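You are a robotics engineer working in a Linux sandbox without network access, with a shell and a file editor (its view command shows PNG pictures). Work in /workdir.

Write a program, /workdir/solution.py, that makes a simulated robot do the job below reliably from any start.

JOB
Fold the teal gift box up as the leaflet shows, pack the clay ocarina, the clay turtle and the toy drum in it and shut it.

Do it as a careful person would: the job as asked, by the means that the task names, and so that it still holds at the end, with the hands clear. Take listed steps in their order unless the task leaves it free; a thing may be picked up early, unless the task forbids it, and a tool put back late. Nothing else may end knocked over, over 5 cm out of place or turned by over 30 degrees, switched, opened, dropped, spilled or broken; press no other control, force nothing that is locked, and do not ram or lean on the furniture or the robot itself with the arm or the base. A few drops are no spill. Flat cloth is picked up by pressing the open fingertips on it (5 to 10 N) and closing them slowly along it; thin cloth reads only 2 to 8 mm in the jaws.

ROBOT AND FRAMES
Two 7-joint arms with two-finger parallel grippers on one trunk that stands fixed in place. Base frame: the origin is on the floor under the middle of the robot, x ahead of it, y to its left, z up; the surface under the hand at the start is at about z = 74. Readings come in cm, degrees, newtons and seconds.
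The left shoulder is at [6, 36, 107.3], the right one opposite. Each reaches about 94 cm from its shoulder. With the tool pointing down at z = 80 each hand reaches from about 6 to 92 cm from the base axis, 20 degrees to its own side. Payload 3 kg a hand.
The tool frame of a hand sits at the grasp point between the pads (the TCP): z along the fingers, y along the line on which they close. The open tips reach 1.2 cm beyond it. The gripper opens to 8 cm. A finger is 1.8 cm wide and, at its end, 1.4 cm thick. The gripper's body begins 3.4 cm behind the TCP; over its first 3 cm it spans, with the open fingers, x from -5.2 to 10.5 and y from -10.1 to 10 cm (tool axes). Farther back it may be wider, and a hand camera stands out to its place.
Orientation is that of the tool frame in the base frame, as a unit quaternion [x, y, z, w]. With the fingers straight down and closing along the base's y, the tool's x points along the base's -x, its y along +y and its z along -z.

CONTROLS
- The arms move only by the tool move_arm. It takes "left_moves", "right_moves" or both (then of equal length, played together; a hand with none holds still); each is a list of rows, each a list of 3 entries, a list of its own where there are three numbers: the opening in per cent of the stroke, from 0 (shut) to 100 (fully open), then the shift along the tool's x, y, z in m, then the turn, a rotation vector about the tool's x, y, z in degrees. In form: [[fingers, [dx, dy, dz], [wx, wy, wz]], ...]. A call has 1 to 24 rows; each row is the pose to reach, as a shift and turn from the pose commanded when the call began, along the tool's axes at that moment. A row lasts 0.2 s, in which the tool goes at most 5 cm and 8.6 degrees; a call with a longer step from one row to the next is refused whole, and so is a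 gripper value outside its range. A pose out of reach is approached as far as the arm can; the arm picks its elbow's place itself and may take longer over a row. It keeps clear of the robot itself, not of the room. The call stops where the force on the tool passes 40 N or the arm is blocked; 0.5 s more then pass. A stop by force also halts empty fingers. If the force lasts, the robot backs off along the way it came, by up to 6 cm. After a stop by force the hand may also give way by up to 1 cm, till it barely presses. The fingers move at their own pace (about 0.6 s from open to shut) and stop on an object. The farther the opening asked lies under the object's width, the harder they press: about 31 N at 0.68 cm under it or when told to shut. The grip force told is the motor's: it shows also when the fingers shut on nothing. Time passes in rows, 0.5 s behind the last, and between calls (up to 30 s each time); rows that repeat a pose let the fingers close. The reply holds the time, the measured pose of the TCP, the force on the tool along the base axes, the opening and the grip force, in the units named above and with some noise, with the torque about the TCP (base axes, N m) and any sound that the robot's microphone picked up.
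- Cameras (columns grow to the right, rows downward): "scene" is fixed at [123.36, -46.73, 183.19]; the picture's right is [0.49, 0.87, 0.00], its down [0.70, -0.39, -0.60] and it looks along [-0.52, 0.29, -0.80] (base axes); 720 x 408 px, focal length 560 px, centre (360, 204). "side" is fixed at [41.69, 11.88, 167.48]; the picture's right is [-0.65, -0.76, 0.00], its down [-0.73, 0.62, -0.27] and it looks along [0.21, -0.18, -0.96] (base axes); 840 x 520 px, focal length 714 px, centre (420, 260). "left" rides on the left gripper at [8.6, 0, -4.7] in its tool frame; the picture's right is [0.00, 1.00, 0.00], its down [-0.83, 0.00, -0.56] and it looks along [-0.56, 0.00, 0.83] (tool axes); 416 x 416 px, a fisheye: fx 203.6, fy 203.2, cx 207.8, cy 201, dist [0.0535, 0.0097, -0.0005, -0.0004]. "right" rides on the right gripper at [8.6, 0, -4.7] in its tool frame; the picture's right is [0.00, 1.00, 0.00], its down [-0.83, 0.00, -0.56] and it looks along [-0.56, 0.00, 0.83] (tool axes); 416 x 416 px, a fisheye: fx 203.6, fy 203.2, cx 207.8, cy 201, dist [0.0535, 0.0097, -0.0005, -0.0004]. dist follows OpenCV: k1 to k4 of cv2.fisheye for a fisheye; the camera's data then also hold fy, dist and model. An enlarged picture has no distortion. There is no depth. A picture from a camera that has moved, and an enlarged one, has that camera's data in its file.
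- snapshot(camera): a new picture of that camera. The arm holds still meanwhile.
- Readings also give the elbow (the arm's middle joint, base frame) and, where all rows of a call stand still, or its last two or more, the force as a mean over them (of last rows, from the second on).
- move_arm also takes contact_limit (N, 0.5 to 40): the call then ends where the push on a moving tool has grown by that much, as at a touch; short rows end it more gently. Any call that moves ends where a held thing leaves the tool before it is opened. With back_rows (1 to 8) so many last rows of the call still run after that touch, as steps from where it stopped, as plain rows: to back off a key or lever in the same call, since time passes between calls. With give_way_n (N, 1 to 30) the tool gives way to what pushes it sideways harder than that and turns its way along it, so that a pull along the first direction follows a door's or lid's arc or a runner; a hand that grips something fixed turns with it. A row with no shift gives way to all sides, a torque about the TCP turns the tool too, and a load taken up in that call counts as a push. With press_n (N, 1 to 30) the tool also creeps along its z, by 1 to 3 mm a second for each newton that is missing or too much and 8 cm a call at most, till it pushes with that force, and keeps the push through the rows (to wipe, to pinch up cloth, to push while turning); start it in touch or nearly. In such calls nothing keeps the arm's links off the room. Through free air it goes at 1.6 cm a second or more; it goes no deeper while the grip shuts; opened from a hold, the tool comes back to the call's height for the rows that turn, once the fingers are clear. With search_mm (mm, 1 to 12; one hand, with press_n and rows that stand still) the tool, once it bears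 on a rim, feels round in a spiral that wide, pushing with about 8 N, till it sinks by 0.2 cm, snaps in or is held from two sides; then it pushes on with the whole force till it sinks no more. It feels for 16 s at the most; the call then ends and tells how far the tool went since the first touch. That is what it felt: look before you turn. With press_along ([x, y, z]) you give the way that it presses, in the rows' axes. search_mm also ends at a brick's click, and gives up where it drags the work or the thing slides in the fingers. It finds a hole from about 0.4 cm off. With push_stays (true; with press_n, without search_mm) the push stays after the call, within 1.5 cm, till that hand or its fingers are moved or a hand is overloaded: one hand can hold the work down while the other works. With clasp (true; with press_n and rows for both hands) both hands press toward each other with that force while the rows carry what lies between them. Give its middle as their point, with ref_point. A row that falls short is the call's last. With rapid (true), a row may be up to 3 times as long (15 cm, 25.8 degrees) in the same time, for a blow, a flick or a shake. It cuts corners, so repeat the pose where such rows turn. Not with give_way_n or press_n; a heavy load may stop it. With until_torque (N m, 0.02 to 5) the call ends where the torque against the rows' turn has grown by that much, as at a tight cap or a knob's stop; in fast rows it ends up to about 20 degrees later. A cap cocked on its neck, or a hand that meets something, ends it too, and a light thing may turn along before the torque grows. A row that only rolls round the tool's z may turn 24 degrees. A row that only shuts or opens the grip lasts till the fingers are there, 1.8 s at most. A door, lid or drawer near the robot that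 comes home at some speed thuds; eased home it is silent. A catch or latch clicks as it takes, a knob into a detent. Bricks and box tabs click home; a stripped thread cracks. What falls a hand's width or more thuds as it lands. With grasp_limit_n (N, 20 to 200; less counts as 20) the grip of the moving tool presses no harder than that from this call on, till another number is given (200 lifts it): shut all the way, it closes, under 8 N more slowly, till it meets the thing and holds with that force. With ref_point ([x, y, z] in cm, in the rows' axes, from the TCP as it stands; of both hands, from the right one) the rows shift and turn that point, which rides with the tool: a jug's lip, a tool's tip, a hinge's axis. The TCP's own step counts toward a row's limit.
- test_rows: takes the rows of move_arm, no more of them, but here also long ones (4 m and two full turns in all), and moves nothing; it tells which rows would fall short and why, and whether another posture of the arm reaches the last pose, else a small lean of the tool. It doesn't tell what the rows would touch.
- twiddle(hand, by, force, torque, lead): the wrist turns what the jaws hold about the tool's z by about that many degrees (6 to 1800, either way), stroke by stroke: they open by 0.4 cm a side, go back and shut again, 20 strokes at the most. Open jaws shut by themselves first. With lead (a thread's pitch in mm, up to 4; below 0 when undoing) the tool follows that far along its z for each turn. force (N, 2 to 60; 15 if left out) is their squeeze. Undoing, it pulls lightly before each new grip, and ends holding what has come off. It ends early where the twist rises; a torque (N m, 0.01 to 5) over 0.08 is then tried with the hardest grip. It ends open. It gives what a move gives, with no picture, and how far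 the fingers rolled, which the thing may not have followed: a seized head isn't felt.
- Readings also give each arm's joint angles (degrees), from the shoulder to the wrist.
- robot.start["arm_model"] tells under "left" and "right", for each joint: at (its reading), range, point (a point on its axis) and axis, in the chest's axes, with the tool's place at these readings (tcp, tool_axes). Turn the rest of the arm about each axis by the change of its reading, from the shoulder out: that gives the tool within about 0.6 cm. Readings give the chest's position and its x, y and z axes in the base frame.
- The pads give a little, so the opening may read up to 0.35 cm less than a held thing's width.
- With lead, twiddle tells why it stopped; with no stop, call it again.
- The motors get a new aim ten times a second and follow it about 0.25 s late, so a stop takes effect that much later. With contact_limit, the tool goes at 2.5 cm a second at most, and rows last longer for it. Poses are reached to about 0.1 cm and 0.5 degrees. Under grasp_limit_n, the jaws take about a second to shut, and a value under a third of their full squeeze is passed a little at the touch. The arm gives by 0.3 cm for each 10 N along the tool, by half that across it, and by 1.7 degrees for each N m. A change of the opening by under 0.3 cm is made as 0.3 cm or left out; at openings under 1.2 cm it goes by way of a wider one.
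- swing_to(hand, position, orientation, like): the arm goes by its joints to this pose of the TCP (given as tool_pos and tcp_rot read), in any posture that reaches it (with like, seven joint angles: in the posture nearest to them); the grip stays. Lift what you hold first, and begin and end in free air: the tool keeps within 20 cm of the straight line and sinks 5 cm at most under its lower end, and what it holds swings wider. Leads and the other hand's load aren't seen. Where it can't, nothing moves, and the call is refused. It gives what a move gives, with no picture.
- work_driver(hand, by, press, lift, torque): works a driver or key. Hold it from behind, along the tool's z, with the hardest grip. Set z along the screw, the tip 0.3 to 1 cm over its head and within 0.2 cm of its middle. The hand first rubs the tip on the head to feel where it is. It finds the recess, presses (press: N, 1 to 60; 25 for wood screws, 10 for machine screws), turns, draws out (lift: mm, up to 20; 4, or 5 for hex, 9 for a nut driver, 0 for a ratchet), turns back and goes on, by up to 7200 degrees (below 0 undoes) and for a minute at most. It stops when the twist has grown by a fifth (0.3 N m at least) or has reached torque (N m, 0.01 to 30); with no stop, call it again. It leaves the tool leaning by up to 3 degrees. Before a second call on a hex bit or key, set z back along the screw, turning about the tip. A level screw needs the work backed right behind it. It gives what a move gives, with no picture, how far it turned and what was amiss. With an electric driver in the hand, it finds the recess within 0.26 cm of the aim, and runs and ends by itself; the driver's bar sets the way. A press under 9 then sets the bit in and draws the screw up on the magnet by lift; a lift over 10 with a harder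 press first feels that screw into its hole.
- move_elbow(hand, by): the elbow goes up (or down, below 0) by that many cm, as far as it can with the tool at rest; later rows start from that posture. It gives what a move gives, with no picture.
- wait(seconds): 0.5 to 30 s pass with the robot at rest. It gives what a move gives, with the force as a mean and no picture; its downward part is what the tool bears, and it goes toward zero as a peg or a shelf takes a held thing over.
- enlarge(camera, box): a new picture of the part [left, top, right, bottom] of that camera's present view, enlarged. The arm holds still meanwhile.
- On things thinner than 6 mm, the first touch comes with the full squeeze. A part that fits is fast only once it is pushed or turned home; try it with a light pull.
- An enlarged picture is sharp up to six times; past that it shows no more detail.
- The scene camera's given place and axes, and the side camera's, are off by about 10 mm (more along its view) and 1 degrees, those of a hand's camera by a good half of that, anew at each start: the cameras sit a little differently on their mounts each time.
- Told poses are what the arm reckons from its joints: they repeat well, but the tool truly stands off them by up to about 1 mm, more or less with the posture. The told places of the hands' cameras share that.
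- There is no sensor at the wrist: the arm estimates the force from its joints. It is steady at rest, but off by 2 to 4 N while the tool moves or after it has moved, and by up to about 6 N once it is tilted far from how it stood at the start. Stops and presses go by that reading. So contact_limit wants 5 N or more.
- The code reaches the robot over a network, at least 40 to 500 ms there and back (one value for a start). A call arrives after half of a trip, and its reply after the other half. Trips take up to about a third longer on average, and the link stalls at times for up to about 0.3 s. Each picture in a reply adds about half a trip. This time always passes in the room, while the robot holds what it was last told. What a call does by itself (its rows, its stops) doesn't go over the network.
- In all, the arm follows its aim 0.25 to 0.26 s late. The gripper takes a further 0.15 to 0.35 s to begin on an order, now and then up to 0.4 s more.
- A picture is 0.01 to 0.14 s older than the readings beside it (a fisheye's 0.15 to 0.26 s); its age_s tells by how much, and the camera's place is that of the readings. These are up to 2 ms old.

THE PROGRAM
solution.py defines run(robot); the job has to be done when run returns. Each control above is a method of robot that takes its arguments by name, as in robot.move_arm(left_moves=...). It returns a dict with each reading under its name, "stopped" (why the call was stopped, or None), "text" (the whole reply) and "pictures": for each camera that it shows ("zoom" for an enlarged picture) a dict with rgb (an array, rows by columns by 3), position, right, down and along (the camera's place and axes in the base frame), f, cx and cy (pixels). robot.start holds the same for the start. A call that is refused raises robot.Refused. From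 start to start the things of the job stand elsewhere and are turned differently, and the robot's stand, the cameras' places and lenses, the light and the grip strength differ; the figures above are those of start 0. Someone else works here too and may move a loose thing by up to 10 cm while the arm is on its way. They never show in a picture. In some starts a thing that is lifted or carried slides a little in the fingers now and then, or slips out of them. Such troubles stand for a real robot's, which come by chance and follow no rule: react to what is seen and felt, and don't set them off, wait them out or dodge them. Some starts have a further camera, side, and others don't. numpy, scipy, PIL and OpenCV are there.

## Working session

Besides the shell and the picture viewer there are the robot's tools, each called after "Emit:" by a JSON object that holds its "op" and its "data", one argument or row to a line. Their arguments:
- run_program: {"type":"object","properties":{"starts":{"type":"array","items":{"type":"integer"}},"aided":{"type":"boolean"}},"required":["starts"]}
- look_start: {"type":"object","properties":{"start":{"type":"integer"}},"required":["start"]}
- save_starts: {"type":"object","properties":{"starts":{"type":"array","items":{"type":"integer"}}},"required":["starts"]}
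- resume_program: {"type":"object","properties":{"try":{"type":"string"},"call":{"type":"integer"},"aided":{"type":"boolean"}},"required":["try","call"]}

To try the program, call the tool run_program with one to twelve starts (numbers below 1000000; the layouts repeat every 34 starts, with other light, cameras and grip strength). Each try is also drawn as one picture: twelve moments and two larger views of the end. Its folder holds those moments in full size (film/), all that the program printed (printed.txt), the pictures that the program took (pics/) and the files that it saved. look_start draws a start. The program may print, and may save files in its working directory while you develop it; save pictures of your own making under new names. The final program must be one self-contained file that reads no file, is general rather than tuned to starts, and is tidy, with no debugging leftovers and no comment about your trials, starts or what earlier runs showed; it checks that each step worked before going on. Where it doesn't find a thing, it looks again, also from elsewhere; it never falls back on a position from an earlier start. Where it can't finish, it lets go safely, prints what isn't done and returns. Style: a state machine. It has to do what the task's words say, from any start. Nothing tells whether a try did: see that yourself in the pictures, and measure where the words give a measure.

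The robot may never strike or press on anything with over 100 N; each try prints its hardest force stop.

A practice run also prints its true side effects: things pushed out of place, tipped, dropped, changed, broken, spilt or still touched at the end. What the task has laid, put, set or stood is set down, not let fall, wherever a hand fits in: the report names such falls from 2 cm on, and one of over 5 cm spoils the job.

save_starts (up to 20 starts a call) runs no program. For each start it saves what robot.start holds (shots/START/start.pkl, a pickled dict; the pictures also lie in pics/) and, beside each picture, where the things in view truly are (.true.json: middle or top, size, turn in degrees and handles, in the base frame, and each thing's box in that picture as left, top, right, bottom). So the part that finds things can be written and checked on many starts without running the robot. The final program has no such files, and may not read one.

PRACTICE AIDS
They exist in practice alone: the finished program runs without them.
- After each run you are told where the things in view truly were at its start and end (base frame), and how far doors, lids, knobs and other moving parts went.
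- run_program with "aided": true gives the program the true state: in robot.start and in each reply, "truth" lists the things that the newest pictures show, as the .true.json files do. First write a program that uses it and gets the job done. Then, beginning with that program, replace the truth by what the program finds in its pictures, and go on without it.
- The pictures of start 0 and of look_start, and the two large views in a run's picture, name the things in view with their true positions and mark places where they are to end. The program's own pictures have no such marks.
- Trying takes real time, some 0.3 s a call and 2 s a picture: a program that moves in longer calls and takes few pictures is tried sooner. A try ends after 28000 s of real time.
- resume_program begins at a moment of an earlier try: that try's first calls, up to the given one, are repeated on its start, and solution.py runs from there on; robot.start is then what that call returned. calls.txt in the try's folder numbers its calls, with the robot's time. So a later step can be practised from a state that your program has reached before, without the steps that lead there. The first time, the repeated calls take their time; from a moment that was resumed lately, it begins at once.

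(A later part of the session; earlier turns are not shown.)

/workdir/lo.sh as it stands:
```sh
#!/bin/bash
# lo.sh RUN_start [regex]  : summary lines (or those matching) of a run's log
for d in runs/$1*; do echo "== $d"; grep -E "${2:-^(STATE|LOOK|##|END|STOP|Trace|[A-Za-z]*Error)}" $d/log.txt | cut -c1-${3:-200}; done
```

```bash
cd /workdir && cat src/g_job.py; cat dev/hook.py
```

```text
# ---------------------------------------------------------------- the job

WIDE, CLOSE = [53, 46, 363, 356], [128, 116, 288, 276]      # parts of a hand camera's picture
SIDES = ['left side', 'right side']
EARS = [hand + end for hand in HANDS for end in (' back ear', ' front ear')]
FRONT = ['front wall', 'wall top', 'inner wall']
TOP = ['back wall', 'lid', 'flap', 'left wing', 'right wing']
OVERVIEWS = [{'left': ((62, 15, 30), 180, -34), 'right': ((59, -15, 30), 180, -34)},
             {'left': ((64, 8, 29), 0, 0), 'right': ((67, -24, 29), 0, 0)},
             {'left': ((70, 12, 30), 90, -10), 'right': ((70, -18, 30), 270, 10)}]


class Job:
    """The state machine. Each state acts, looks at the result and names the state that follows."""

    def __init__(self, robot):
        self.robot = robot
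        self.arms = Arms(robot)
        self.folder = Folder(self.arms)
        self.mounts = {hand: np.zeros(6) for hand in HANDS}
        self.box = self.desk = None
        self.toys = {}
        self.loose = []         # creases that may have moved since the last look
        self.expected = {}      # where the step under way should leave them

    # -- looking

    def view(self, hand, part=WIDE):
        picture = self.robot.enlarge(camera=hand, box=part)['pictures']['zoom']
        view = View(hand, picture, self.arms.measured(hand).axes)
        view.mount(self.mounts[hand])
        return view

    def rise(self):
        """Takes both hands straight up, clear of the box."""
        low = TABLE + 16 - min(self.arms.tips(hand)[2] for hand in HANDS)
        if low > 1:
            self.arms.move({hand: [self.arms.raised(hand, np.clip(TABLE + 30 - self.arms.tips(hand)[2], 0, low))]
                            for hand in HANDS})

    def views_from(self, poses):
        self.rise()
        self.arms.move({hand: [pose] * 3 for hand, pose in poses.items()})
        for hand in HANDS:
            self.arms.settle(hand)
        return [self.view(hand) for hand in HANDS]

    def overview(self, index):
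        return self.views_from({hand: Frame(0, 0).pose(*spot, opening=8) for hand, spot in OVERVIEWS[index].items()})

    def views_of_box(self):
        span = self.box.local(self.box.refolded(self.expected).edges())[:, 1]
        return self.views_from({hand: self.box.pose((15 * SIDE[hand], (span.min() + span.max()) / 2, 28),
                                                    outward(hand), opening=8) for hand in HANDS})

    def match(self, views):
        """The box that explains these views best, starting from what was last seen and what was expected."""
        guesses = [self.box.refolded(self.expected), self.box][:2 if self.expected else 1]
        best = min((fit_box(views, guess, self.loose) for guess in guesses), key=lambda box: misfit(views, box))
        if misfit(views, best) > 0.06:
            found = [fit_box(views, box, self.loose) for guess in guesses for box in search_box(views, guess.folds)]
            best = min([best, *found], key=lambda box: misfit(views, box))
        return best

    def look(self):
        """Finds the box and the toys anew. A box that has moved far is looked at again from its new place."""
        for attempt in range(4):
            views = self.views_of_box() if attempt != 2 else self.overview(0)
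            found = self.match(views)
            good = misfit(views, found) < 0.15
            moved = np.linalg.norm((found.origin - self.box.origin))
            if good:
                self.box, self.expected = found, {}
                self.see_toys(views)
                if moved < 5 and attempt != 2:
                    return
        raise Failed('the box is not to be made out')

    def see_toys(self, views):
        """Notes where the toys are; one that these views don't show keeps its place."""
        seen = {name: find_toy(views, kind, self.desk, self.box) for name, kind in KINDS.items()}
        self.toys.update({name: toy for name, toy in seen.items() if toy})
        return [name for name, toy in seen.items() if toy]

    def folded(self, names, least):
        return all(self.box.folds[name] > least for name in names)

    # -- states

    def survey(self):
        """Finds the flat blank, and by it the true mounts of the cameras; then the table and the toys."""
        views = self.overview(0)
        found = search_box(views, {})
        if not found:
            found = search_box(self.overview(2), {})
        if not found:
            raise Failed('the blank is not in sight')
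        self.box = min(found, key=lambda box: misfit(views, box))
        views += self.views_of_box() + self.overview(1)
        box, mounts = calibrate(views, self.box)
        if max(np.median(np.abs(view.gaps(box, view.skyline(box)))) for view in views) > 0.8:
            raise Failed('the views of the blank disagree')
        self.box, self.mounts, self.desk = box, mounts, Desk(views, box)
        self.see_toys(views)
        return 'place'

    def site(self, phase, *later, always=False):
        """Slides the box if the phase can't well be done where it stands. Tells whether it did."""
        siting = Siting(self.box, self.desk, self.toys)
        trouble = siting.trouble(self.box.stand, phase) + lack(6, abs(self.box.stand[2] - siting.yaw))
        if trouble < 1.2 and not always:
            return False
        goal = siting.best(phase, later)
        if np.abs(goal - self.box.stand).max() < 1.5 or not always and siting.trouble(goal, phase) > trouble - 0.8:
            return False
        self.folder.slide(self.box, goal)
        self.box = Box(*goal, self.box.folds)
        self.look()
        return True

    def place(self):
        return 'place' if self.site('tray', 'lid', 'shut', always=True) and self.site('tray', 'lid', 'shut') else 'sides'

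    def sides(self):
        self.loose = SIDES
        hands = [hand for hand in ('right', 'left') if not self.folded([hand + ' side'], 73)]
        if not hands:
            return 'ears'
        if not self.site('tray', 'lid', 'shut'):
            self.expected = {hands[0] + ' side': 82}
            self.folder.fold_side(self.box, hands[0])
            self.look()
        return 'sides'

    def ears(self):
        self.loose = SIDES + EARS
        for hand in ('right', 'left'):
            ends = {end: hand + name for end, name in ((1, ' back ear'), (-1, ' front ear'))
                    if not self.folded([hand + name], 62)}
            if ends:
                if not self.site('tray', 'lid', 'shut'):
                    self.expected = dict.fromkeys(ends.values(), 84)
                    self.folder.fold_ears(self.box, hand, ends)
                    self.look()
                return 'ears'
        return 'front wall'

    def front_wall(self):
        self.loose = SIDES + FRONT
        folds = self.box.folds
        if folds['front wall'] > 22:
            return 'inner wall'
        if self.site('tray', 'lid', 'shut'):
            return 'front wall'
        if folds['wall top'] + folds['inner wall'] < 30:
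            self.expected = {'wall top': 32, 'inner wall': 13}
            self.folder.curl_front(self.box)
        else:
            self.expected = {'front wall': 40}
            self.folder.raise_front(self.box)
        self.look()
        return 'front wall'

    def inner_wall(self):
        self.expected = dict.fromkeys(SIDES + EARS + FRONT, 90)
        self.folder.lock_front(self.box)
        self.box, self.loose = self.box.refolded(self.expected), SIDES + ['front wall']
        self.look()
        return 'tabs' if self.folded(['front wall'], 80) else 'inner wall'

    def tabs(self):
        self.folder.click_tabs(self.box)
        self.look()
        return 'back wall' if self.arms.clicks else 'inner wall'

    def back_wall(self):
        self.loose = TOP
        if self.folded(['back wall'], 13):
            return 'lid parts'
        if self.site('lid', 'shut'):
            return 'back wall'
        if not self.folded(['flap'], 30):
            self.expected = {'flap': 50}
            self.folder.hold_lid(self.box, roles(self.box)[0], 16.8)
            self.folder.bend_flap(self.box)
        else:
            self.expected = {'back wall': 23, 'lid': 8, 'flap': 30}
            self.folder.raise_back(self.box)
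        self.look()
        return 'back wall'

    def lid_parts(self):
        other, hand = roles(self.box)
        flap, wing = not self.folded(['flap'], 42), not self.folded([hand + ' wing'], 86)
        if not flap and not wing:
            hand, wing = other, not self.folded([other + ' wing'], 86)
            if not wing:
                return 'pack'
        if not self.site('lid', 'shut'):
            self.expected = {name: angle for name, angle, due in (('flap', 50, flap), (hand + ' wing', 93, wing)) if due}
            self.folder.fold_lid_parts(self.box, hand, flap, wing)
            self.look()
        return 'lid parts'

    def unpacked(self):
        return [name for name in KINDS if name not in self.toys or not stowed(name, self.toys[name], self.box, 0.4)]

    def pack(self):
        if not self.unpacked():
            return 'shut'
        name = self.unpacked()[0]
        if name not in self.toys:
            if not any(name in self.see_toys(self.overview(index)) for index in range(len(OVERVIEWS))):
                raise Failed('the %s is not in sight' % name)
        else:
            self.lay_in(name, *self.pick_up(name))
            self.look()
        return 'pack'

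    def surroundings(self, name):
        others = {other: toy for other, toy in self.toys.items() if other != name}
        return others, np.vstack([self.desk.obstacles, self.box.edges(), toy_points(others)])

    def pick_up(self, name):
        """Goes to the toy, takes a last close look at it and grips it. Gives the hand and where it is to go."""
        arms = self.arms
        others, points = self.surroundings(name)
        slots = {hand: slot(name, hand, self.box, others, points) for hand in HANDS}
        ways = grasps(name, self.toys[name], points)
        hand = min(ways, key=lambda hand: ways[hand][0] + slots[hand][0])
        pose = ways[hand][1]
        self.folder.stand_aside(OTHER[hand])
        above = pose._replace(place=pose.place - 9 * pose.axes[:, 2])
        arms.go(hand, over(above, 20), above, above, above)
        planned = self.toys.pop(name)
        toy = find_toy([self.view(hand, CLOSE)], KINDS[name], self.desk, self.box)
        if toy:
            self.toys[name] = toy
        if not toy or np.linalg.norm(toy.place - planned.place) > 1.5:
            raise Failed('the %s is not where it was seen' % name)
        pose = pose._replace(place=pose.place + toy.place - planned.place)
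        arms.go(hand, pose._replace(place=pose.place - 2.8 * pose.axes[:, 2]), step=2.5)
        if arms.touch(hand, pose, step=0.5) and arms.aim[hand].place[2] > pose.place[2] + 0.7:
            raise Failed('the fingers met something beside the %s' % name)
        if arms.grip(hand, arms.aim[hand], 22) < 2.5:
            raise Failed('the %s was missed' % name)
        return hand, slots[hand][1]

    def lay_in(self, name, hand, goal):
        arms, width = self.arms, self.arms.opening(hand)
        _, points = self.surroundings(name)
        start, goal = arms.aim[hand], goal._replace(opening=0.0)
        for height in np.arange(7.5, 18, 1.5):
            way = [over(start, height), over(goal, height)]
            if all(clearance(pose._replace(opening=width), points, KINDS[name].radius) > 1
                   for pose in arms.between(hand, *way)):
                break
        del self.toys[name]
        arms.go(hand, *way, step=2.5, turn=7)
        arms.go(hand, lifted(goal, 1.5), step=1.5)
        if arms.opening(hand) < 2.5:
            raise Failed('the %s has slipped out' % name)
        arms.touch(hand, lifted(goal, -0.6), step=0.25)
        arms.go(hand, *[arms.aim[hand]._replace(opening=min(8.0, arms.opening(hand) + 0.9))] * 4)
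        arms.go(hand, arms.raised(hand, 6), step=1.5)

    def is_shut(self):
        return self.box.folds['back wall'] + self.box.folds['lid'] > 174

    def shut(self):
        if self.site('shut'):
            return 'shut'
        self.expected = {'back wall': 89, 'lid': 91, 'flap': 90}
        self.folder.shut(self.box)
        self.look()
        return 'done' if self.is_shut() else 'shut'

    # -- running

    def let_go(self):
        """After a mishap: sets down what is carried, opens the fingers a little and lifts both hands clear."""
        arms = self.arms
        try:
            for hand in HANDS:
                if arms.holds_toy(hand):
                    arms.touch(hand, over(arms.aim[hand], GRASP_LEVEL), step=0.5)
            arms.move({hand: [arms.raised(hand, 0.5, min(8.0, arms.opening(hand) + 1))] * 3 for hand in HANDS})
            self.rise()
        except (Failed, self.robot.Refused) as error:
            print('While letting go:', error)

    def run(self, state='survey'):
        visits = Counter()
        while state != 'done':
            visits[state] += 1
            if visits[state] > VISITS[state]:
                self.let_go()
                print('Not done:', ', '.join(list(VISITS)[list(VISITS).index(state):]))
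                return
            try:
                if self.arms.upset and self.desk:
                    self.look()
                self.arms.upset = False
                state = getattr(self, state.replace(' ', '_'))()
            except (Failed, self.robot.Refused) as error:
                print('Trouble with %s: %s' % (state, error))
                self.let_go()
                self.arms.upset = True
        print('The box is folded, packed and shut.')


VISITS = {'survey': 4, 'place': 4, 'sides': 9, 'ears': 8, 'front wall': 8, 'inner wall': 4, 'tabs': 3, 'back wall': 9,
          'lid parts': 6, 'pack': 14, 'shut': 5}


def run(robot):
    Job(robot).run()


# ======== development hook (not part of the final program)
import pickle, base64, traceback, time
np.set_printoptions(precision=2, suppress=True, linewidth=200)
LOG=open('log.txt','w',buffering=1)
_print=print
def log(*a): LOG.write(' '.join(str(x) for x in a)+'\n')
def print(*a): log('##',*a); _print(*a)
SHORT={n:''.join(w[0] for w in n.split()) for n in CREASES}; SHORT.update({'lid':'l','flap':'f'})
class Spy:
    def __init__(s,robot):
        s.r=robot; s.start=robot.start; s.Refused=robot.Refused; s.T={}; s.fresh=set(); s.n=CALL0; s.job=None; s.take(robot.start); s.time=robot.start.get('time_s',0)
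    def take(s,r):
        for t in r.get('truth',[]): s.T[t['name']]=t; s.fresh.add(t['name'])
        s.time=r.get('time_s',getattr(s,'time',0)); return r
    def folds(s,only=None):
        b=s.T.get('teal gift box'); out={}
        if not b: return out
        for n,t in s.T.items():
            if 'now' in t and n.startswith('teal gift box ') and (only is None or n in only):
                k=n[14:].replace('lid wing','wing').replace('lid flap','flap')
                if b['yaw']>0: k=k.replace('left','L').replace('right','left').replace('L','right')
                out[k]=t['now']
        return out
    def enlarge(s,**k): s.n+=1; return s.take(s.r.enlarge(**k))
    def swing_to(s,**k):
        s.n+=1; a=s.job.arms.reply[k['hand']+'_joint angles']; r=s.take(s.r.swing_to(**k)); log('  %d t%.0f swing'%(s.n,s.time),k['hand'],a,r[k['hand']+'_joint angles'],r['stopped'] or ''); return r
    def wait(s,**k): s.n+=1; return s.take(s.r.wait(**k))
    def move_arm(s,**k):
        s.n+=1; before=s.folds(); r=s.take(s.r.move_arm(**k)); j=s.job; o=''
        who=[f.name for f in traceback.extract_stack()[:-1] if f.name not in ('go','move','_send','run','<module>','state','<genexpr>')][-2:]
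        for h in HANDS:
            if h+'_moves' in k or np.linalg.norm(r[h+'_contact_force'])>30:
                F=j.box or Frame(0,0); R=Rotation.from_quat(r[h+'_tcp_rot']).as_matrix()
                o+=' %s(%.2f %.2f %.2f|%.0f %.0f %.0f|%.1f)'%(h[0].upper(),*F.local(vec(*r[h+'_tool_pos'])+TIP*R[:,2]),*vec(*r[h+'_contact_force'])@F.axes,r[h+'_opening'])
        b=s.T.get('teal gift box')
        if b and j.box:
            p=j.box.local(b['centre'])
            if abs(p[:2]).max()>0.25 or b.get('tilt'): o+=' box %.1f %.1f t%s'%(*p[:2],b.get('tilt'))
        o+=' '+' '.join('%s=%.0f'%(SHORT[n],a) for n,a in s.folds().items() if abs(a-before.get(n,0))>2)
        ex=[l for l in r['text'].split('\n') if l.strip() and not l.startswith(('time_s','left_','right_','chest','left joints','right joints','stops so far'))]
        if 'out of reach' in r['text'] or 'leant' in r['text']: o+=' q %s %s'%(r['left_joint angles'],r['right_joint angles'])
        ex=[l[:150] for l in ex if 'as much' not in l and 'press_n' not in k or l.startswith('heard')]
        log('  %d t%.0f'%(s.n,s.time),'/'.join(who)+('*' if r['stopped'] else ''),o,*ex)
        return r
def run(robot):
    spy=Spy(robot); job=Job(spy); spy.job=job; state0='survey'; looks=[]
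    if RESUME:
        st=pickle.loads(base64.b64decode(RESUME)); state0=st['state']; job.mounts=st['mounts']; job.loose=st['loose']; job.box=Box(*st['stand'],st['folds'])
        job.toys={n:Toy(*t) for n,t in st['toys'].items()}; job.desk=Desk.__new__(Desk); job.desk.__dict__.update(st['desk']); job.arms.clicks=st['clicks']; job.arms.upset=st.get('upset',False)
    view0=job.view
    def view(hand,part=WIDE):
        r=spy.enlarge(camera=hand,box=part); p=r['pictures']['zoom']; v=View(hand,p,job.arms.measured(hand).axes); v.mount(job.mounts[hand])
        v.raw=dict(hand=hand,picture=p,axes=v.tool_axes,mount=job.mounts[hand],n=spy.n)
        if part!=WIDE or job.desk is None: pickle.dump(dict(v.raw,truth=dict(spy.T)),open('view%03d.pkl'%spy.n,'wb'))
        return v
    job.view=view
    match0=job.match
    def match(views):
        t=time.process_time(); b=match0(views); tb=spy.T.get('teal gift box'); tf=spy.folds()
        pickle.dump(dict(views=[v.raw for v in views],stand=job.box.stand,folds=job.box.folds,expected=job.expected,loose=job.loose,truth=dict(spy.T),true_folds=tf),open('look%03d.pkl'%spy.n,'wb'))
        o='LOOK %d (%.1f %.1f %.1f) mis %.3f cpu %.1f'%(spy.n,*b.stand,misfit(views,b),time.process_time()-t)
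        if tb: o+=' err %.2f %.2f %.1f'%(*b.local(tb['centre'])[:2],(b.stand[2]-tb['yaw']+180)%360-180)
        log(o,' '.join('%s=%.0f%s'%(SHORT[n],b.folds[n],'/%.0f'%tf[n] if n in tf else '') for n in job.loose))
        if USE_TRUTH and tb:
            good=np.abs(b.local(tb['centre'])[:2]).max()<0.35 and abs((b.stand[2]-tb['yaw']+180)%360-180)<1.3
            return Box(*(b.stand if good else (*tb['centre'][:2],tb['yaw'])),{**b.folds,**tf})
        return b
    job.match=match
    send0=job.arms._send
    def send(rows,o):
        r=send0(rows,o)
        for h,p in rows.items():
            a=job.arms.aim[h]; off=np.linalg.norm(a.place-p[-1].place); t=np.degrees(Rotation.from_matrix(a.axes.T@p[-1].axes).magnitude())
            if not o and (off>0.25 or t>0.5): log('     resync',h,'%.2f %.1f'%(off,t))
        return r
    job.arms._send=send
    see0=job.see_toys
    def see(views):
        out=see0(views); log('TOYS',*['%s%s(%.1f %.1f)%s'%(n[-7:].split()[-1][:3],'' if n in out else '?',*job.box.local(t.place)[:2],'e%.1f'%np.linalg.norm(t.place[:2]-spy.T[n]['centre'][:2]) if n in spy.T else '') for n,t in job.toys.items()]); return out
    job.see_toys=see
    def wrap(name):
        fn=getattr(job,name.replace(' ','_'))
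        def state():
            log('STATE',name,'call',spy.n,'t%.0f'%spy.time)
            if job.desk: pickle.dump(dict(state=name,mounts=job.mounts,loose=job.loose,stand=job.box.stand,folds=job.box.folds,toys={n:tuple(t) for n,t in job.toys.items()},desk=job.desk.__dict__,clicks=job.arms.clicks),open('ck%03d.pkl'%spy.n,'wb'))
            nxt=fn()
            if name=='survey': log('DESK',job.desk.near,job.desk.right,job.box.stand,job.mounts,spy.T.get('teal gift box'))
            return 'done' if nxt==STOP_AT else nxt
        setattr(job,name.replace(' ','_'),state)
    for name in VISITS: wrap(name)
    if FINE:
        move0=job.arms.move
        def move(ways,step=4.5,turn=8.0,**o):
            if o or not any(f.name in FINE for f in traceback.extract_stack()[-3:]): return move0(ways,step,turn,**o)
            rows=job.arms._rows(ways,step,turn,job.arms.aim); n=len(next(iter(rows.values())))
            for i in range(0,n,3): job.arms._send({h:p[i:i+3] for h,p in rows.items()},o)
            return False
        job.arms.move=move
    if MAX_TROUBLE:
        go0=job.let_go; count=[0]
        def let_go():
            go0(); count[0]+=1
            if count[0]>=MAX_TROUBLE: job.look(); raise StopIteration
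        job.let_go=let_go
    try: job.run(state0)
    except StopIteration: log('STOPPED')
    except Exception: log(traceback.format_exc()); raise
    log('END t%.0f'%spy.time,' '.join('%s=%.0f'%(SHORT[n],a) for n,a in spy.folds().items()))
```

```bash
cd /workdir && cat src/d_eyes.py
```

```text
# ---------------------------------------------------------------- pictures

def disc(radius):
    return cv2.getStructuringElement(cv2.MORPH_ELLIPSE, (2 * radius + 1,) * 2)


def morph(mask, operation, radius):
    return cv2.morphologyEx(mask.astype(np.uint8), operation, disc(radius)) > 0


def sample(image, pixels):
    return map_coordinates(image, pixels[:, ::-1].T, order=1, mode='nearest')


class View:
    """An undistorted picture of a hand's camera, sorted by colour."""

    def __init__(self, hand, picture, tool_axes):
        self.hand, self.tool_axes = hand, tool_axes
        self.told = vec(*picture['position']), np.c_[picture['right'], picture['down'], picture['along']]
        self.f, self.centre = picture['f'], vec(picture['cx'], picture['cy']) - 0.5
        self.rgb = cv2.GaussianBlur(picture['rgb'].astype(np.float32), (0, 0), 0.7)
        self.hue, self.saturation, self.value = cv2.split(cv2.cvtColor(self.rgb / 255, cv2.COLOR_RGB2HSV))
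        red, green, blue = cv2.split(self.rgb)
        tint = (green + blue) / 2 - red - 0.04 * green
        foreign = morph((self.saturation < 0.2) | (self.hue < 150) & (self.hue > 70) | (self.hue > 208)
                        & (self.hue < 260), cv2.MORPH_OPEN, 2)
        self.unknown = morph(foreign, cv2.MORPH_DILATE, 2)
        self.teal = morph((tint > 0) & ~foreign, cv2.MORPH_OPEN, 1)
        fine = (cv2.resize(tint, None, fx=3, fy=3) > 0).astype(np.uint8)
        fine &= cv2.resize(morph(self.teal, cv2.MORPH_DILATE, 1).astype(np.uint8), None, fx=3, fy=3)
        outside, inside = (cv2.distanceTransform(mask, cv2.DIST_L2, 5) for mask in (1 - fine, fine))
        self.gap = (outside - inside + fine - 0.5)[1::3, 1::3] / 3
        self.mount(np.zeros(6))

    def mount(self, error):
        """Corrects the told camera by a shift and a turn in the tool's axes."""
        place, axes = self.told
        self.eye = place + self.tool_axes @ error[:3]
        self.axes = Rotation.from_rotvec(self.tool_axes @ np.radians(error[3:])).as_matrix() @ axes

    def project(self, points):
        seen = (points - self.eye) @ self.axes
        return self.centre + self.f * seen[..., :2] / np.maximum(seen[..., 2:], 1)

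    def floor(self, pixels, z):
        """Where the rays through these pixels meet the level z."""
        rays = np.c_[(pixels - self.centre) / self.f, np.ones(len(pixels))] @ self.axes.T
        return self.eye + rays * (z - self.eye[2]) / np.minimum(rays[:, 2:], -0.05)

    def shows(self, pixels):
        return np.all((pixels > 2) & (pixels < vec(*self.hue.shape[::-1]) - 3), axis=-1)

    def silhouette(self, box):
        mask = np.zeros(self.hue.shape, np.uint8)
        for name, panel in PANELS.items():
            corners = self.project(box.face(name, panel.outline, self.eye))
            cv2.fillPoly(mask, [np.round(corners * 16).astype(np.int32)], 1, shift=4)
        return morph(mask, cv2.MORPH_CLOSE, 1)

    def skyline(self, box):
        """For each panel, the points of its rim that lie on the outline of the whole box."""
        filled = self.silhouette(box).astype(np.float32)
        depth = cv2.distanceTransform(filled.astype(np.uint8), cv2.DIST_L2, 3)
        picks = {}
        for name, (points, outward) in RIMS.items():
            pixels = self.project(box.face(name, points, self.eye))
            beyond = self.project(box.face(name, points + 0.5 * outward, self.eye))
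            keep = (sample(depth, pixels) < 1.6) & (sample(depth, beyond) < sample(depth, pixels) + 0.2)
            picks[name] = points[keep & self.shows(pixels) & (sample(self.unknown.astype(np.float32), pixels) < 0.5)]
        return picks

    def gaps(self, box, picks):
        """How many pixels each of those points lies off the teal outline."""
        return sample(self.gap, self.project(np.vstack([box.face(n, p, self.eye) for n, p in picks.items()])))


def misfit(views, box):
    """The share of the box's silhouettes that disagrees with the teal in the pictures."""
    wrong = area = 0
    for view in views:
        drawn = view.silhouette(box)
        _, labels = cv2.connectedComponents(view.teal.astype(np.uint8))
        teal = np.isin(labels, labels[drawn & view.teal])
        wrong += np.sum((drawn ^ morph(teal, cv2.MORPH_CLOSE, 2)) & ~view.unknown)
        area += np.sum(drawn & ~view.unknown)
    return wrong / max(area, 1)


def fit(views, build, start, spread, slacks):
    """Adjusts the numbers from which build makes the box till its outline lies on the teal one."""
    numbers = start
    for slack in slacks:
        box = build(numbers)
        picks = [view.skyline(box) for view in views]

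        def residuals(values):
            trial = build(values)
            gaps = np.concatenate([view.gaps(trial, pick) for view, pick in zip(views, picks)]) / slack
            return np.r_[np.sign(gaps) * np.sqrt(np.log1p(gaps ** 2)), (values - start) / spread]

        for _ in range(3):
            now = residuals(numbers)
            slopes = np.array([residuals(numbers + nudge) - now for nudge in np.diag(spread) / 100]).T * 100
            step = np.linalg.lstsq(slopes, -now, rcond=None)[0] * spread
            numbers = min((numbers + share * step for share in (0.0, 0.3, 1.0, 2.0)),
                          key=lambda values: np.sum(residuals(values) ** 2))
    return numbers


def fit_box(views, guess, loose, slacks=(8, 4, 2, 1)):
    """Fits the box's stand and the loose creases."""
    def build(values):
        return Box(*values[:3], {**guess.folds, **dict(zip(loose, values[3:]))})

    start = np.r_[guess.stand, [guess.folds[name] for name in loose]]
    return build(fit(views, build, start, np.r_[4, 4, 10, [20] * len(loose)], slacks))


def search_box(views, folds):
    """Finds the box, folded like that, anywhere on the table by the biggest teal patch of each view."""
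    found = []
    flat = np.vstack([Box(0, 0, 90, folds).face(name, RIMS[name][0]) for name in PANELS])[:, :2]
    behind = -(flat[:, 0].min() + flat[:, 0].max()) / 2
    for view in views:
        count, labels, stats, _ = cv2.connectedComponentsWithStats(view.teal.astype(np.uint8))
        if count < 2:
            continue
        pixels = np.argwhere(labels == 1 + np.argmax(stats[1:, cv2.CC_STAT_AREA]))[:, ::-1]
        (x, y), size, angle = cv2.minAreaRect(view.floor(pixels, TABLE + 1)[:, :2].astype(np.float32))
        for way in (angle + 90 * (size[0] < size[1]) + turn for turn in (0, 180)):
            found.append(fit_box(views, Box(*(vec(x, y) - behind * unit(way)), way - 90, folds), [], (16, 8, 4)))
    return found


def calibrate(views, box):
    """Fits the flat blank and the mounts of both cameras together."""
    def build(values):
        for view in views:
            view.mount(values[3:].reshape(2, 6)[HANDS.index(view.hand)])
        return Box(*values[:3], box.folds)

    spread = np.r_[4, 4, 10, np.tile([0.5, 0.5, 0.5, 0.6, 0.6, 0.6], 2)]
    numbers = fit(views, build, np.r_[box.stand, np.zeros(12)], spread, (6, 3, 1.5, 1, 1))
    return build(numbers), dict(zip(HANDS, numbers[3:].reshape(2, 6)))


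# ---------------------------------------------------------------- toys and table

Kind = namedtuple('Kind', 'hues level bulge sizes radius slot')
Toy = namedtuple('Toy', 'place heading')
KINDS = {
    'clay ocarina': Kind((208, 260), 1.2, 1.1, (2.55, 1.9), 2.7, (-3.4, 1.6)),
    'clay turtle': Kind((70, 150), 1.2, 1.0, (2.15, 1.8), 3.3, (2.9, 1.6)),
    'toy drum': Kind(None, 2.2, 0.0, (2.05, 2.05), 2.1, (-0.6, -2.9)),
}


def sightings(view, kind, floor):
    """The patches that look like that toy standing on this floor, each with how far off its size is."""
    if kind.hues:
        mask = (view.hue > kind.hues[0]) & (view.hue < kind.hues[1]) & (view.saturation > 0.15)
    else:
        mask = (view.saturation < 0.31) & (view.value > 0.75 * np.median(view.value[view.saturation > 0.35]))
    mask = morph(morph(morph(mask, cv2.MORPH_OPEN, 1), cv2.MORPH_CLOSE, 2), cv2.MORPH_OPEN, 3)
    for contour in cv2.findContours(mask.astype(np.uint8), cv2.RETR_EXTERNAL, cv2.CHAIN_APPROX_NONE)[0]:
        hull = cv2.convexHull(contour)
        pixels = hull[:, 0].astype(float)
        if not view.shows(pixels).all() or cv2.contourArea(contour) < 0.8 * cv2.contourArea(hull):
            continue
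        m = cv2.moments(view.floor(pixels, floor + kind.level)[:, :2].astype(np.float32))
        if m['m00'] < 4:
            continue
        place = vec(m['m10'] / m['m00'], m['m01'] / m['m00'], floor)
        slant = (place - view.eye)[:2] / (view.eye[2] - floor - kind.level) * kind.bulge
        squares, ways = np.linalg.eigh(4 * vec((m['mu20'], m['mu11']), (m['mu11'], m['mu02'])) / m['m00']
                                       - np.outer(slant, slant))
        off = np.abs(np.sqrt(np.abs(squares[::-1])) - kind.sizes).max()
        if off < 0.6:
            yield off + np.linalg.norm(place - view.eye) / 100, Toy(place, np.degrees(np.arctan2(*ways[::-1, 1])))


class Desk:
    """The clear part of the table: its near and right edges, and what stands round it."""

    CELL = 0.5
    GRID = np.dstack(np.meshgrid(np.arange(10, 110, CELL), np.arange(-55, 55, CELL), [TABLE], indexing='ij'))

    def __init__(self, views, box):
        shape = self.GRID.shape[:2]
        clear, votes = np.zeros(shape, bool), np.zeros(shape)
        for view in views:
            drawn = view.silhouette(box)
            round_it = morph(drawn, cv2.MORPH_DILATE, 14) & ~drawn & (view.saturation > 0.3)
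            like = ((np.abs(view.hue - np.median(view.hue[round_it])) < 6)
                    & (view.saturation > 0.6 * np.median(view.saturation[round_it])))
            pixels = view.project(self.GRID.reshape(-1, 3))
            wood, card, shown = ((view.shows(pixels) & (sample(mask.astype(np.float32), pixels) > 0.5)).reshape(shape)
                                 for mask in (morph(like, cv2.MORPH_OPEN, 3), drawn, ~drawn & ~view.unknown))
            clear |= wood | card
            votes += 2 * wood - 1.0 * shown
        row, column = self.cell(box.origin)
        first_row = np.argmin(np.cumsum(votes[:row, column:column + 40].sum(axis=1))) + 1
        first_column = np.argmin(np.cumsum(votes[first_row:row + 30, :column].sum(axis=0))) + 1
        self.near, self.right = self.GRID[first_row, first_column, :2]
        clear[:first_row] = clear[:, :first_column] = False
        _, labels = cv2.connectedComponents(morph(morph(clear, cv2.MORPH_CLOSE, 1), cv2.MORPH_OPEN, 2).astype(np.uint8))
        self.clear = morph(labels == labels[row, column], cv2.MORPH_CLOSE, 8)
        border = morph(self.clear, cv2.MORPH_DILATE, 1) & ~self.clear
        border[:first_row + 6] = border[:, :first_column + 6] = False
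        feet = self.GRID[border][::3]
        self.obstacles = np.vstack([feet + vec(0, LEAFLET_LEAN * z, z) for z in (1, 5, 9, 13, 17)])

    def cell(self, place):
        index = np.round((place[:2] - self.GRID[0, 0, :2]) / self.CELL).astype(int)
        return tuple(np.clip(index, 0, vec(*self.GRID.shape[:2]).astype(int) - 1))

    def holds(self, place):
        return self.clear[self.cell(place)]


def find_toy(views, kind, desk, box):
    """The best sighting of that toy on the table or on the card, or None."""
    seen = [found for view in views for found in sightings(view, kind, TABLE) if desk.holds(found[1].place)]
    if not seen:
        return None
    toy = min(seen, key=lambda found: found[0])[1]
    if np.all(np.abs(box.local(toy.place)[:2]) < (SIDE_AT, END_AT)):
        seen = [found for view in views for found in sightings(view, kind, TABLE + 2 * SKIN)
                if np.linalg.norm(found[1].place - toy.place) < 2]
    return min(seen, key=lambda found: found[0])[1] if seen else toy
```

```bash
cd /workdir && ./lo.sh 041
```

```text
== runs/041_start36
STATE survey call 0 t0
STATE place call 10 t13
LOOK 19 (53.0 -4.0 89.7) mis 0.020 cpu 0.1 err 0.03 -0.01 -0.3 
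STATE sides call 19 t32
LOOK 40 (53.1 -4.1 89.7) mis 0.024 cpu 0.2 err 0.06 0.08 -0.3 ls=-0/0 rs=65/77
STATE sides call 40 t81
LOOK 54 (53.1 -4.1 89.8) mis 0.028 cpu 0.2 err 0.07 0.03 -0.2 ls=0/0 rs=81/81
STATE sides call 54 t109
LOOK 75 (53.2 -4.1 89.8) mis 0.036 cpu 0.2 err 0.08 0.03 -0.2 ls=75/76 rs=80/81
STATE sides call 75 t156
STATE ears call 75 t156
LOOK 91 (53.3 -4.2 90.0) mis 0.036 cpu 0.3 err 0.07 0.06 -0.0 ls=77/76 rs=76/73 lbe=-7/-8 lfe=-6/-8 rbe=83/84 rfe=86/85
STATE ears call 91 t200
LOOK 107 (53.3 -4.2 90.3) mis 0.032 cpu 0.3 err 0.05 0.00 0.3 ls=71/68 rs=84/82 lbe=84/83 lfe=83/83 rbe=85/84 rfe=88/85
STATE ears call 107 t244
STATE front wall call 107 t244
## Trouble with front wall: something lies in the way of the right hand
LOOK 119 (53.2 -4.1 89.9) mis 0.036 cpu 0.3 err 0.07 -0.04 -0.1 ls=71/68 rs=83/82 fw=0/0 wt=1/-0 iw=0/-0
STATE front wall call 119 t268
LOOK 137 (53.1 -4.0 89.9) mis 0.034 cpu 0.3 err 0.14 -0.04 -0.1 ls=71/68 rs=84/82 fw=2/1 wt=31/42 iw=12/3
STATE front wall call 137 t309
LOOK 151 (53.0 -4.0 90.0) mis 0.036 cpu 0.3 err 0.13 -0.01 -0.0 ls=71/68 rs=83/81 fw=41/41 wt=36/38 iw=4/2
STATE front wall call 151 t345
STATE inner wall call 151 t345
## Trouble with inner wall: stopped in row 14 (right hand): the held thing left the tool; the commanded pose is now the measured one
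LOOK 168 (53.0 -4.0 90.2) mis 0.032 cpu 0.3 err 0.00 0.03 0.2 ls=91/89 rs=90/89 fw=89/90 wt=100/77 iw=88/102
STATE inner wall call 168 t389
LOOK 188 (53.1 -4.0 90.6) mis 0.034 cpu 0.2 err 0.08 0.01 0.6 ls=90/89 rs=90/89 fw=90/90
STATE tabs call 188 t439
LOOK 201 (53.1 -4.0 90.6) mis 0.032 cpu 0.1 err 0.09 0.02 -0.4 ls=91/89 rs=90/89 fw=89/90
STATE back wall call 201 t463
## Trouble with back wall: the left hand fell short of its pose
## While letting go: stopped in row 2 (left hand): the arm was blocked (arm near the other arm); the commanded pose is now the measured one
Traceback (most recent call last):
Traceback (most recent call last):
== runs/041_start47
STATE survey call 0 t0
STATE place call 10 t12
LOOK 20 (56.5 -14.6 91.6) mis 0.020 cpu 0.1 err 0.05 -0.06 -0.4 
STATE sides call 20 t31
LOOK 42 (56.6 -14.7 91.7) mis 0.037 cpu 0.2 err 0.00 -0.05 -0.3 ls=1/0 rs=73/74
STATE sides call 42 t73
LOOK 64 (56.8 -14.7 91.5) mis 0.044 cpu 0.2 err 0.04 -0.04 -0.5 ls=74/74 rs=73/74
STATE sides call 64 t117
STATE ears call 64 t117
LOOK 80 (56.7 -14.7 91.5) mis 0.033 cpu 0.3 err 0.01 -0.10 -0.5 ls=76/74 rs=70/67 lbe=-5/-8 lfe=-5/-8 rbe=81/82 rfe=84/82
STATE ears call 80 t157
LOOK 96 (56.7 -14.7 91.5) mis 0.055 cpu 0.3 err -0.02 -0.09 -0.5 ls=70/67 rs=77/75 lbe=81/82 lfe=84/82 rbe=82/82 rfe=84/82
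STATE ears call 96 t198
STATE front wall call 96 t198
LOOK 114 (56.6 -14.7 91.2) mis 0.051 cpu 0.3 err -0.02 -0.06 0.2 ls=71/67 rs=77/75 fw=1/1 wt=32/38 iw=11/3
STATE front wall call 114 t235
LOOK 128 (56.6 -14.7 91.1) mis 0.053 cpu 0.3 err 0.12 -0.08 0.1 ls=71/67 rs=76/74 fw=40/39 wt=33/35 iw=4/2
STATE front wall call 128 t269
STATE inner wall call 128 t269
## Trouble with inner wall: the inner wall does not lie against the front wall
LOOK 146 (56.5 -14.9 90.5) mis 0.050 cpu 0.3 err 0.07 -0.03 -0.5 ls=78/75 rs=78/75 fw=50/48 wt=52/43 iw=-7/4
STATE inner wall call 146 t309
## Trouble with inner wall: the inner wall does not lie against the front wall
LOOK 165 (56.5 -15.1 89.7) mis 0.052 cpu 0.3 err 0.10 -0.03 -0.3 ls=77/75 rs=79/75 fw=52/51 wt=65/45 iw=-18/4
STATE inner wall call 165 t349
## Trouble with inner wall: the inner wall does not lie against the front wall
LOOK 183 (56.4 -15.3 88.9) mis 0.054 cpu 0.3 err 0.11 -0.06 -0.1 ls=77/75 rs=79/75 fw=52/51 wt=72/46 iw=-24/4
STOPPED
END t389 bw=-0 rbe=82 l=0 rw=0 rs=75 lbe=82 lw=0 f=0 ls=75 fw=51 wt=46 rfe=82 lfe=83 iw=4
== runs/041_start49
STATE survey call 0 t0
STATE place call 10 t14
LOOK 20 (41.9 -6.8 270.4) mis 0.019 cpu 0.1 err -0.11 -0.07 -0.6 
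STATE sides call 20 t38
LOOK 40 (42.0 -6.8 270.5) mis 0.028 cpu 0.2 err -0.08 -0.08 -0.5 ls=0/0 rs=77/76
STATE sides call 40 t85
LOOK 60 (42.0 -6.8 270.5) mis 0.034 cpu 0.2 err -0.09 0.00 -0.5 ls=75/77 rs=78/76
STATE sides call 60 t131
STATE ears call 60 t131
## Trouble with ears: stopped in row 5 (right hand): the force on the tool passed its limit at 45 N (the readings are from after the stop); the commanded pose is now the measured one
LOOK 75 (41.9 -6.5 268.9) mis 0.036 cpu 0.3 err 0.04 -0.02 -0.1 ls=67/71 rs=69/60 lbe=3/-10 lfe=2/-10 rbe=84/82 rfe=0/-5
STATE ears call 75 t169
LOOK 90 (41.9 -6.5 268.7) mis 0.035 cpu 0.3 err 0.01 -0.00 -0.3 ls=76/77 rs=52/51 lbe=-8/-10 lfe=-9/-10 rbe=85/82 rfe=43/-4
STATE ears call 90 t206
LOOK 104 (41.9 -6.5 268.6) mis 0.034 cpu 0.3 err -0.05 -0.03 -0.4 ls=76/77 rs=51/50 lbe=-8/-10 lfe=-8/-10 rbe=85/82 rfe=43/-4
STATE ears call 104 t240
LOOK 118 (41.9 -6.4 268.8) mis 0.034 cpu 0.3 err -0.03 -0.04 -0.2 ls=76/77 rs=49/48 lbe=-8/-10 lfe=-8/-10 rbe=86/82 rfe=44/-4
STATE ears call 118 t274
LOOK 132 (41.9 -6.4 268.6) mis 0.037 cpu 0.3 err -0.07 -0.05 -0.4 ls=76/77 rs=49/48 lbe=-8/-10 lfe=-9/-10 rbe=85/82 rfe=42/-4
STATE ears call 132 t308
LOOK 146 (41.7 -6.4 268.5) mis 0.030 cpu 0.3 err -0.03 -0.05 -0.5 ls=77/77 rs=48/47 lbe=-8/-10 lfe=-8/-10 rbe=85/82 rfe=43/-4
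STATE ears call 146 t342
LOOK 160 (41.7 -6.4 268.4) mis 0.033 cpu 0.3 err -0.04 -0.01 0.4 ls=76/77 rs=48/47 lbe=-8/-10 lfe=-9/-10 rbe=85/82 rfe=43/-4
STATE ears call 160 t377
LOOK 174 (41.7 -6.3 268.4) mis 0.034 cpu 0.3 err -0.10 -0.08 -0.6 ls=77/77 rs=47/47 lbe=-9/-10 lfe=-8/-10 rbe=85/82 rfe=44/-4
## Not done: ears, front wall, inner wall, tabs, back wall, lid parts, pack, shut
END t414 rs=47 lfe=-10 rfe=-4 rbe=82 ls=77 fw=0 wt=-0 bw=-0 iw=-0 rw=0 lbe=-10 l=-0 lw=0 f=0
== runs/041_start60
STATE survey call 0 t0
STATE place call 12 t15
LOOK 22 (56.3 -15.2 86.1) mis 0.016 cpu 0.1 err -0.08 -0.01 0.1 
LOOK 31 (56.9 -12.9 90.2) mis 0.013 cpu 0.1 err -0.08 0.04 0.2 
STATE place call 31 t52
STATE sides call 31 t52
LOOK 52 (57.1 -12.9 90.4) mis 0.022 cpu 0.2 err -0.07 -0.03 0.4 ls=0/0 rs=74/75
STATE sides call 52 t96
LOOK 73 (57.2 -12.9 90.4) mis 0.028 cpu 0.3 err -0.16 0.00 0.4 ls=75/74 rs=73/75
STATE sides call 73 t142
STATE ears call 73 t142
LOOK 90 (57.2 -13.0 90.6) mis 0.022 cpu 0.3 err -0.03 -0.01 -0.4 ls=75/74 rs=54/53 lbe=-4/-6 lfe=-4/-6 rbe=81/82 rfe=-6/-5
STATE ears call 90 t184
LOOK 103 (57.2 -13.0 90.6) mis 0.022 cpu 0.3 err -0.10 0.03 -0.4 ls=76/74 rs=52/52 lbe=-4/-6 lfe=-4/-6 rbe=82/82 rfe=-6/-5
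STATE ears call 103 t214
LOOK 116 (57.2 -13.1 90.5) mis 0.023 cpu 0.3 err -0.01 0.04 -0.5 ls=75/74 rs=52/52 lbe=-4/-6 lfe=-4/-6 rbe=81/81 rfe=-6/-5
STATE ears call 116 t244
LOOK 130 (57.2 -13.1 90.6) mis 0.021 cpu 0.3 err -0.07 0.05 -0.4 ls=75/74 rs=51/51 lbe=-4/-6 lfe=-4/-6 rbe=81/81 rfe=-6/-5
STATE ears call 130 t276
LOOK 143 (57.3 -13.1 90.9) mis 0.023 cpu 0.3 err -0.07 -0.02 -0.1 ls=76/74 rs=50/50 lbe=-4/-6 lfe=-4/-6 rbe=81/81 rfe=-6/-5
STATE ears call 143 t306
LOOK 157 (57.3 -13.2 90.8) mis 0.024 cpu 0.3 err -0.10 0.07 -0.2 ls=76/74 rs=50/50 lbe=-5/-6 lfe=-4/-6 rbe=81/81 rfe=-6/-5
STATE ears call 157 t337
LOOK 170 (57.2 -13.3 90.8) mis 0.022 cpu 0.4 err -0.03 -0.02 -0.2 ls=75/74 rs=50/50 lbe=-4/-6 lfe=-4/-6 rbe=81/81 rfe=-5/-5
STATE ears call 170 t366
LOOK 184 (57.2 -13.4 90.9) mis 0.024 cpu 0.3 err -0.04 0.05 -0.1 ls=75/74 rs=49/49 lbe=-4/-6 lfe=-4/-6 rbe=81/81 rfe=-5/-5
## Not done: ears, front wall, inner wall, tabs, back wall, lid parts, pack, shut
END t400 rbe=81 rw=0 rs=49 lw=0 bw=0 l=-0 lbe=-6 rfe=-5 f=0 ls=74 lfe=-6 fw=0 wt=0 iw=0
```

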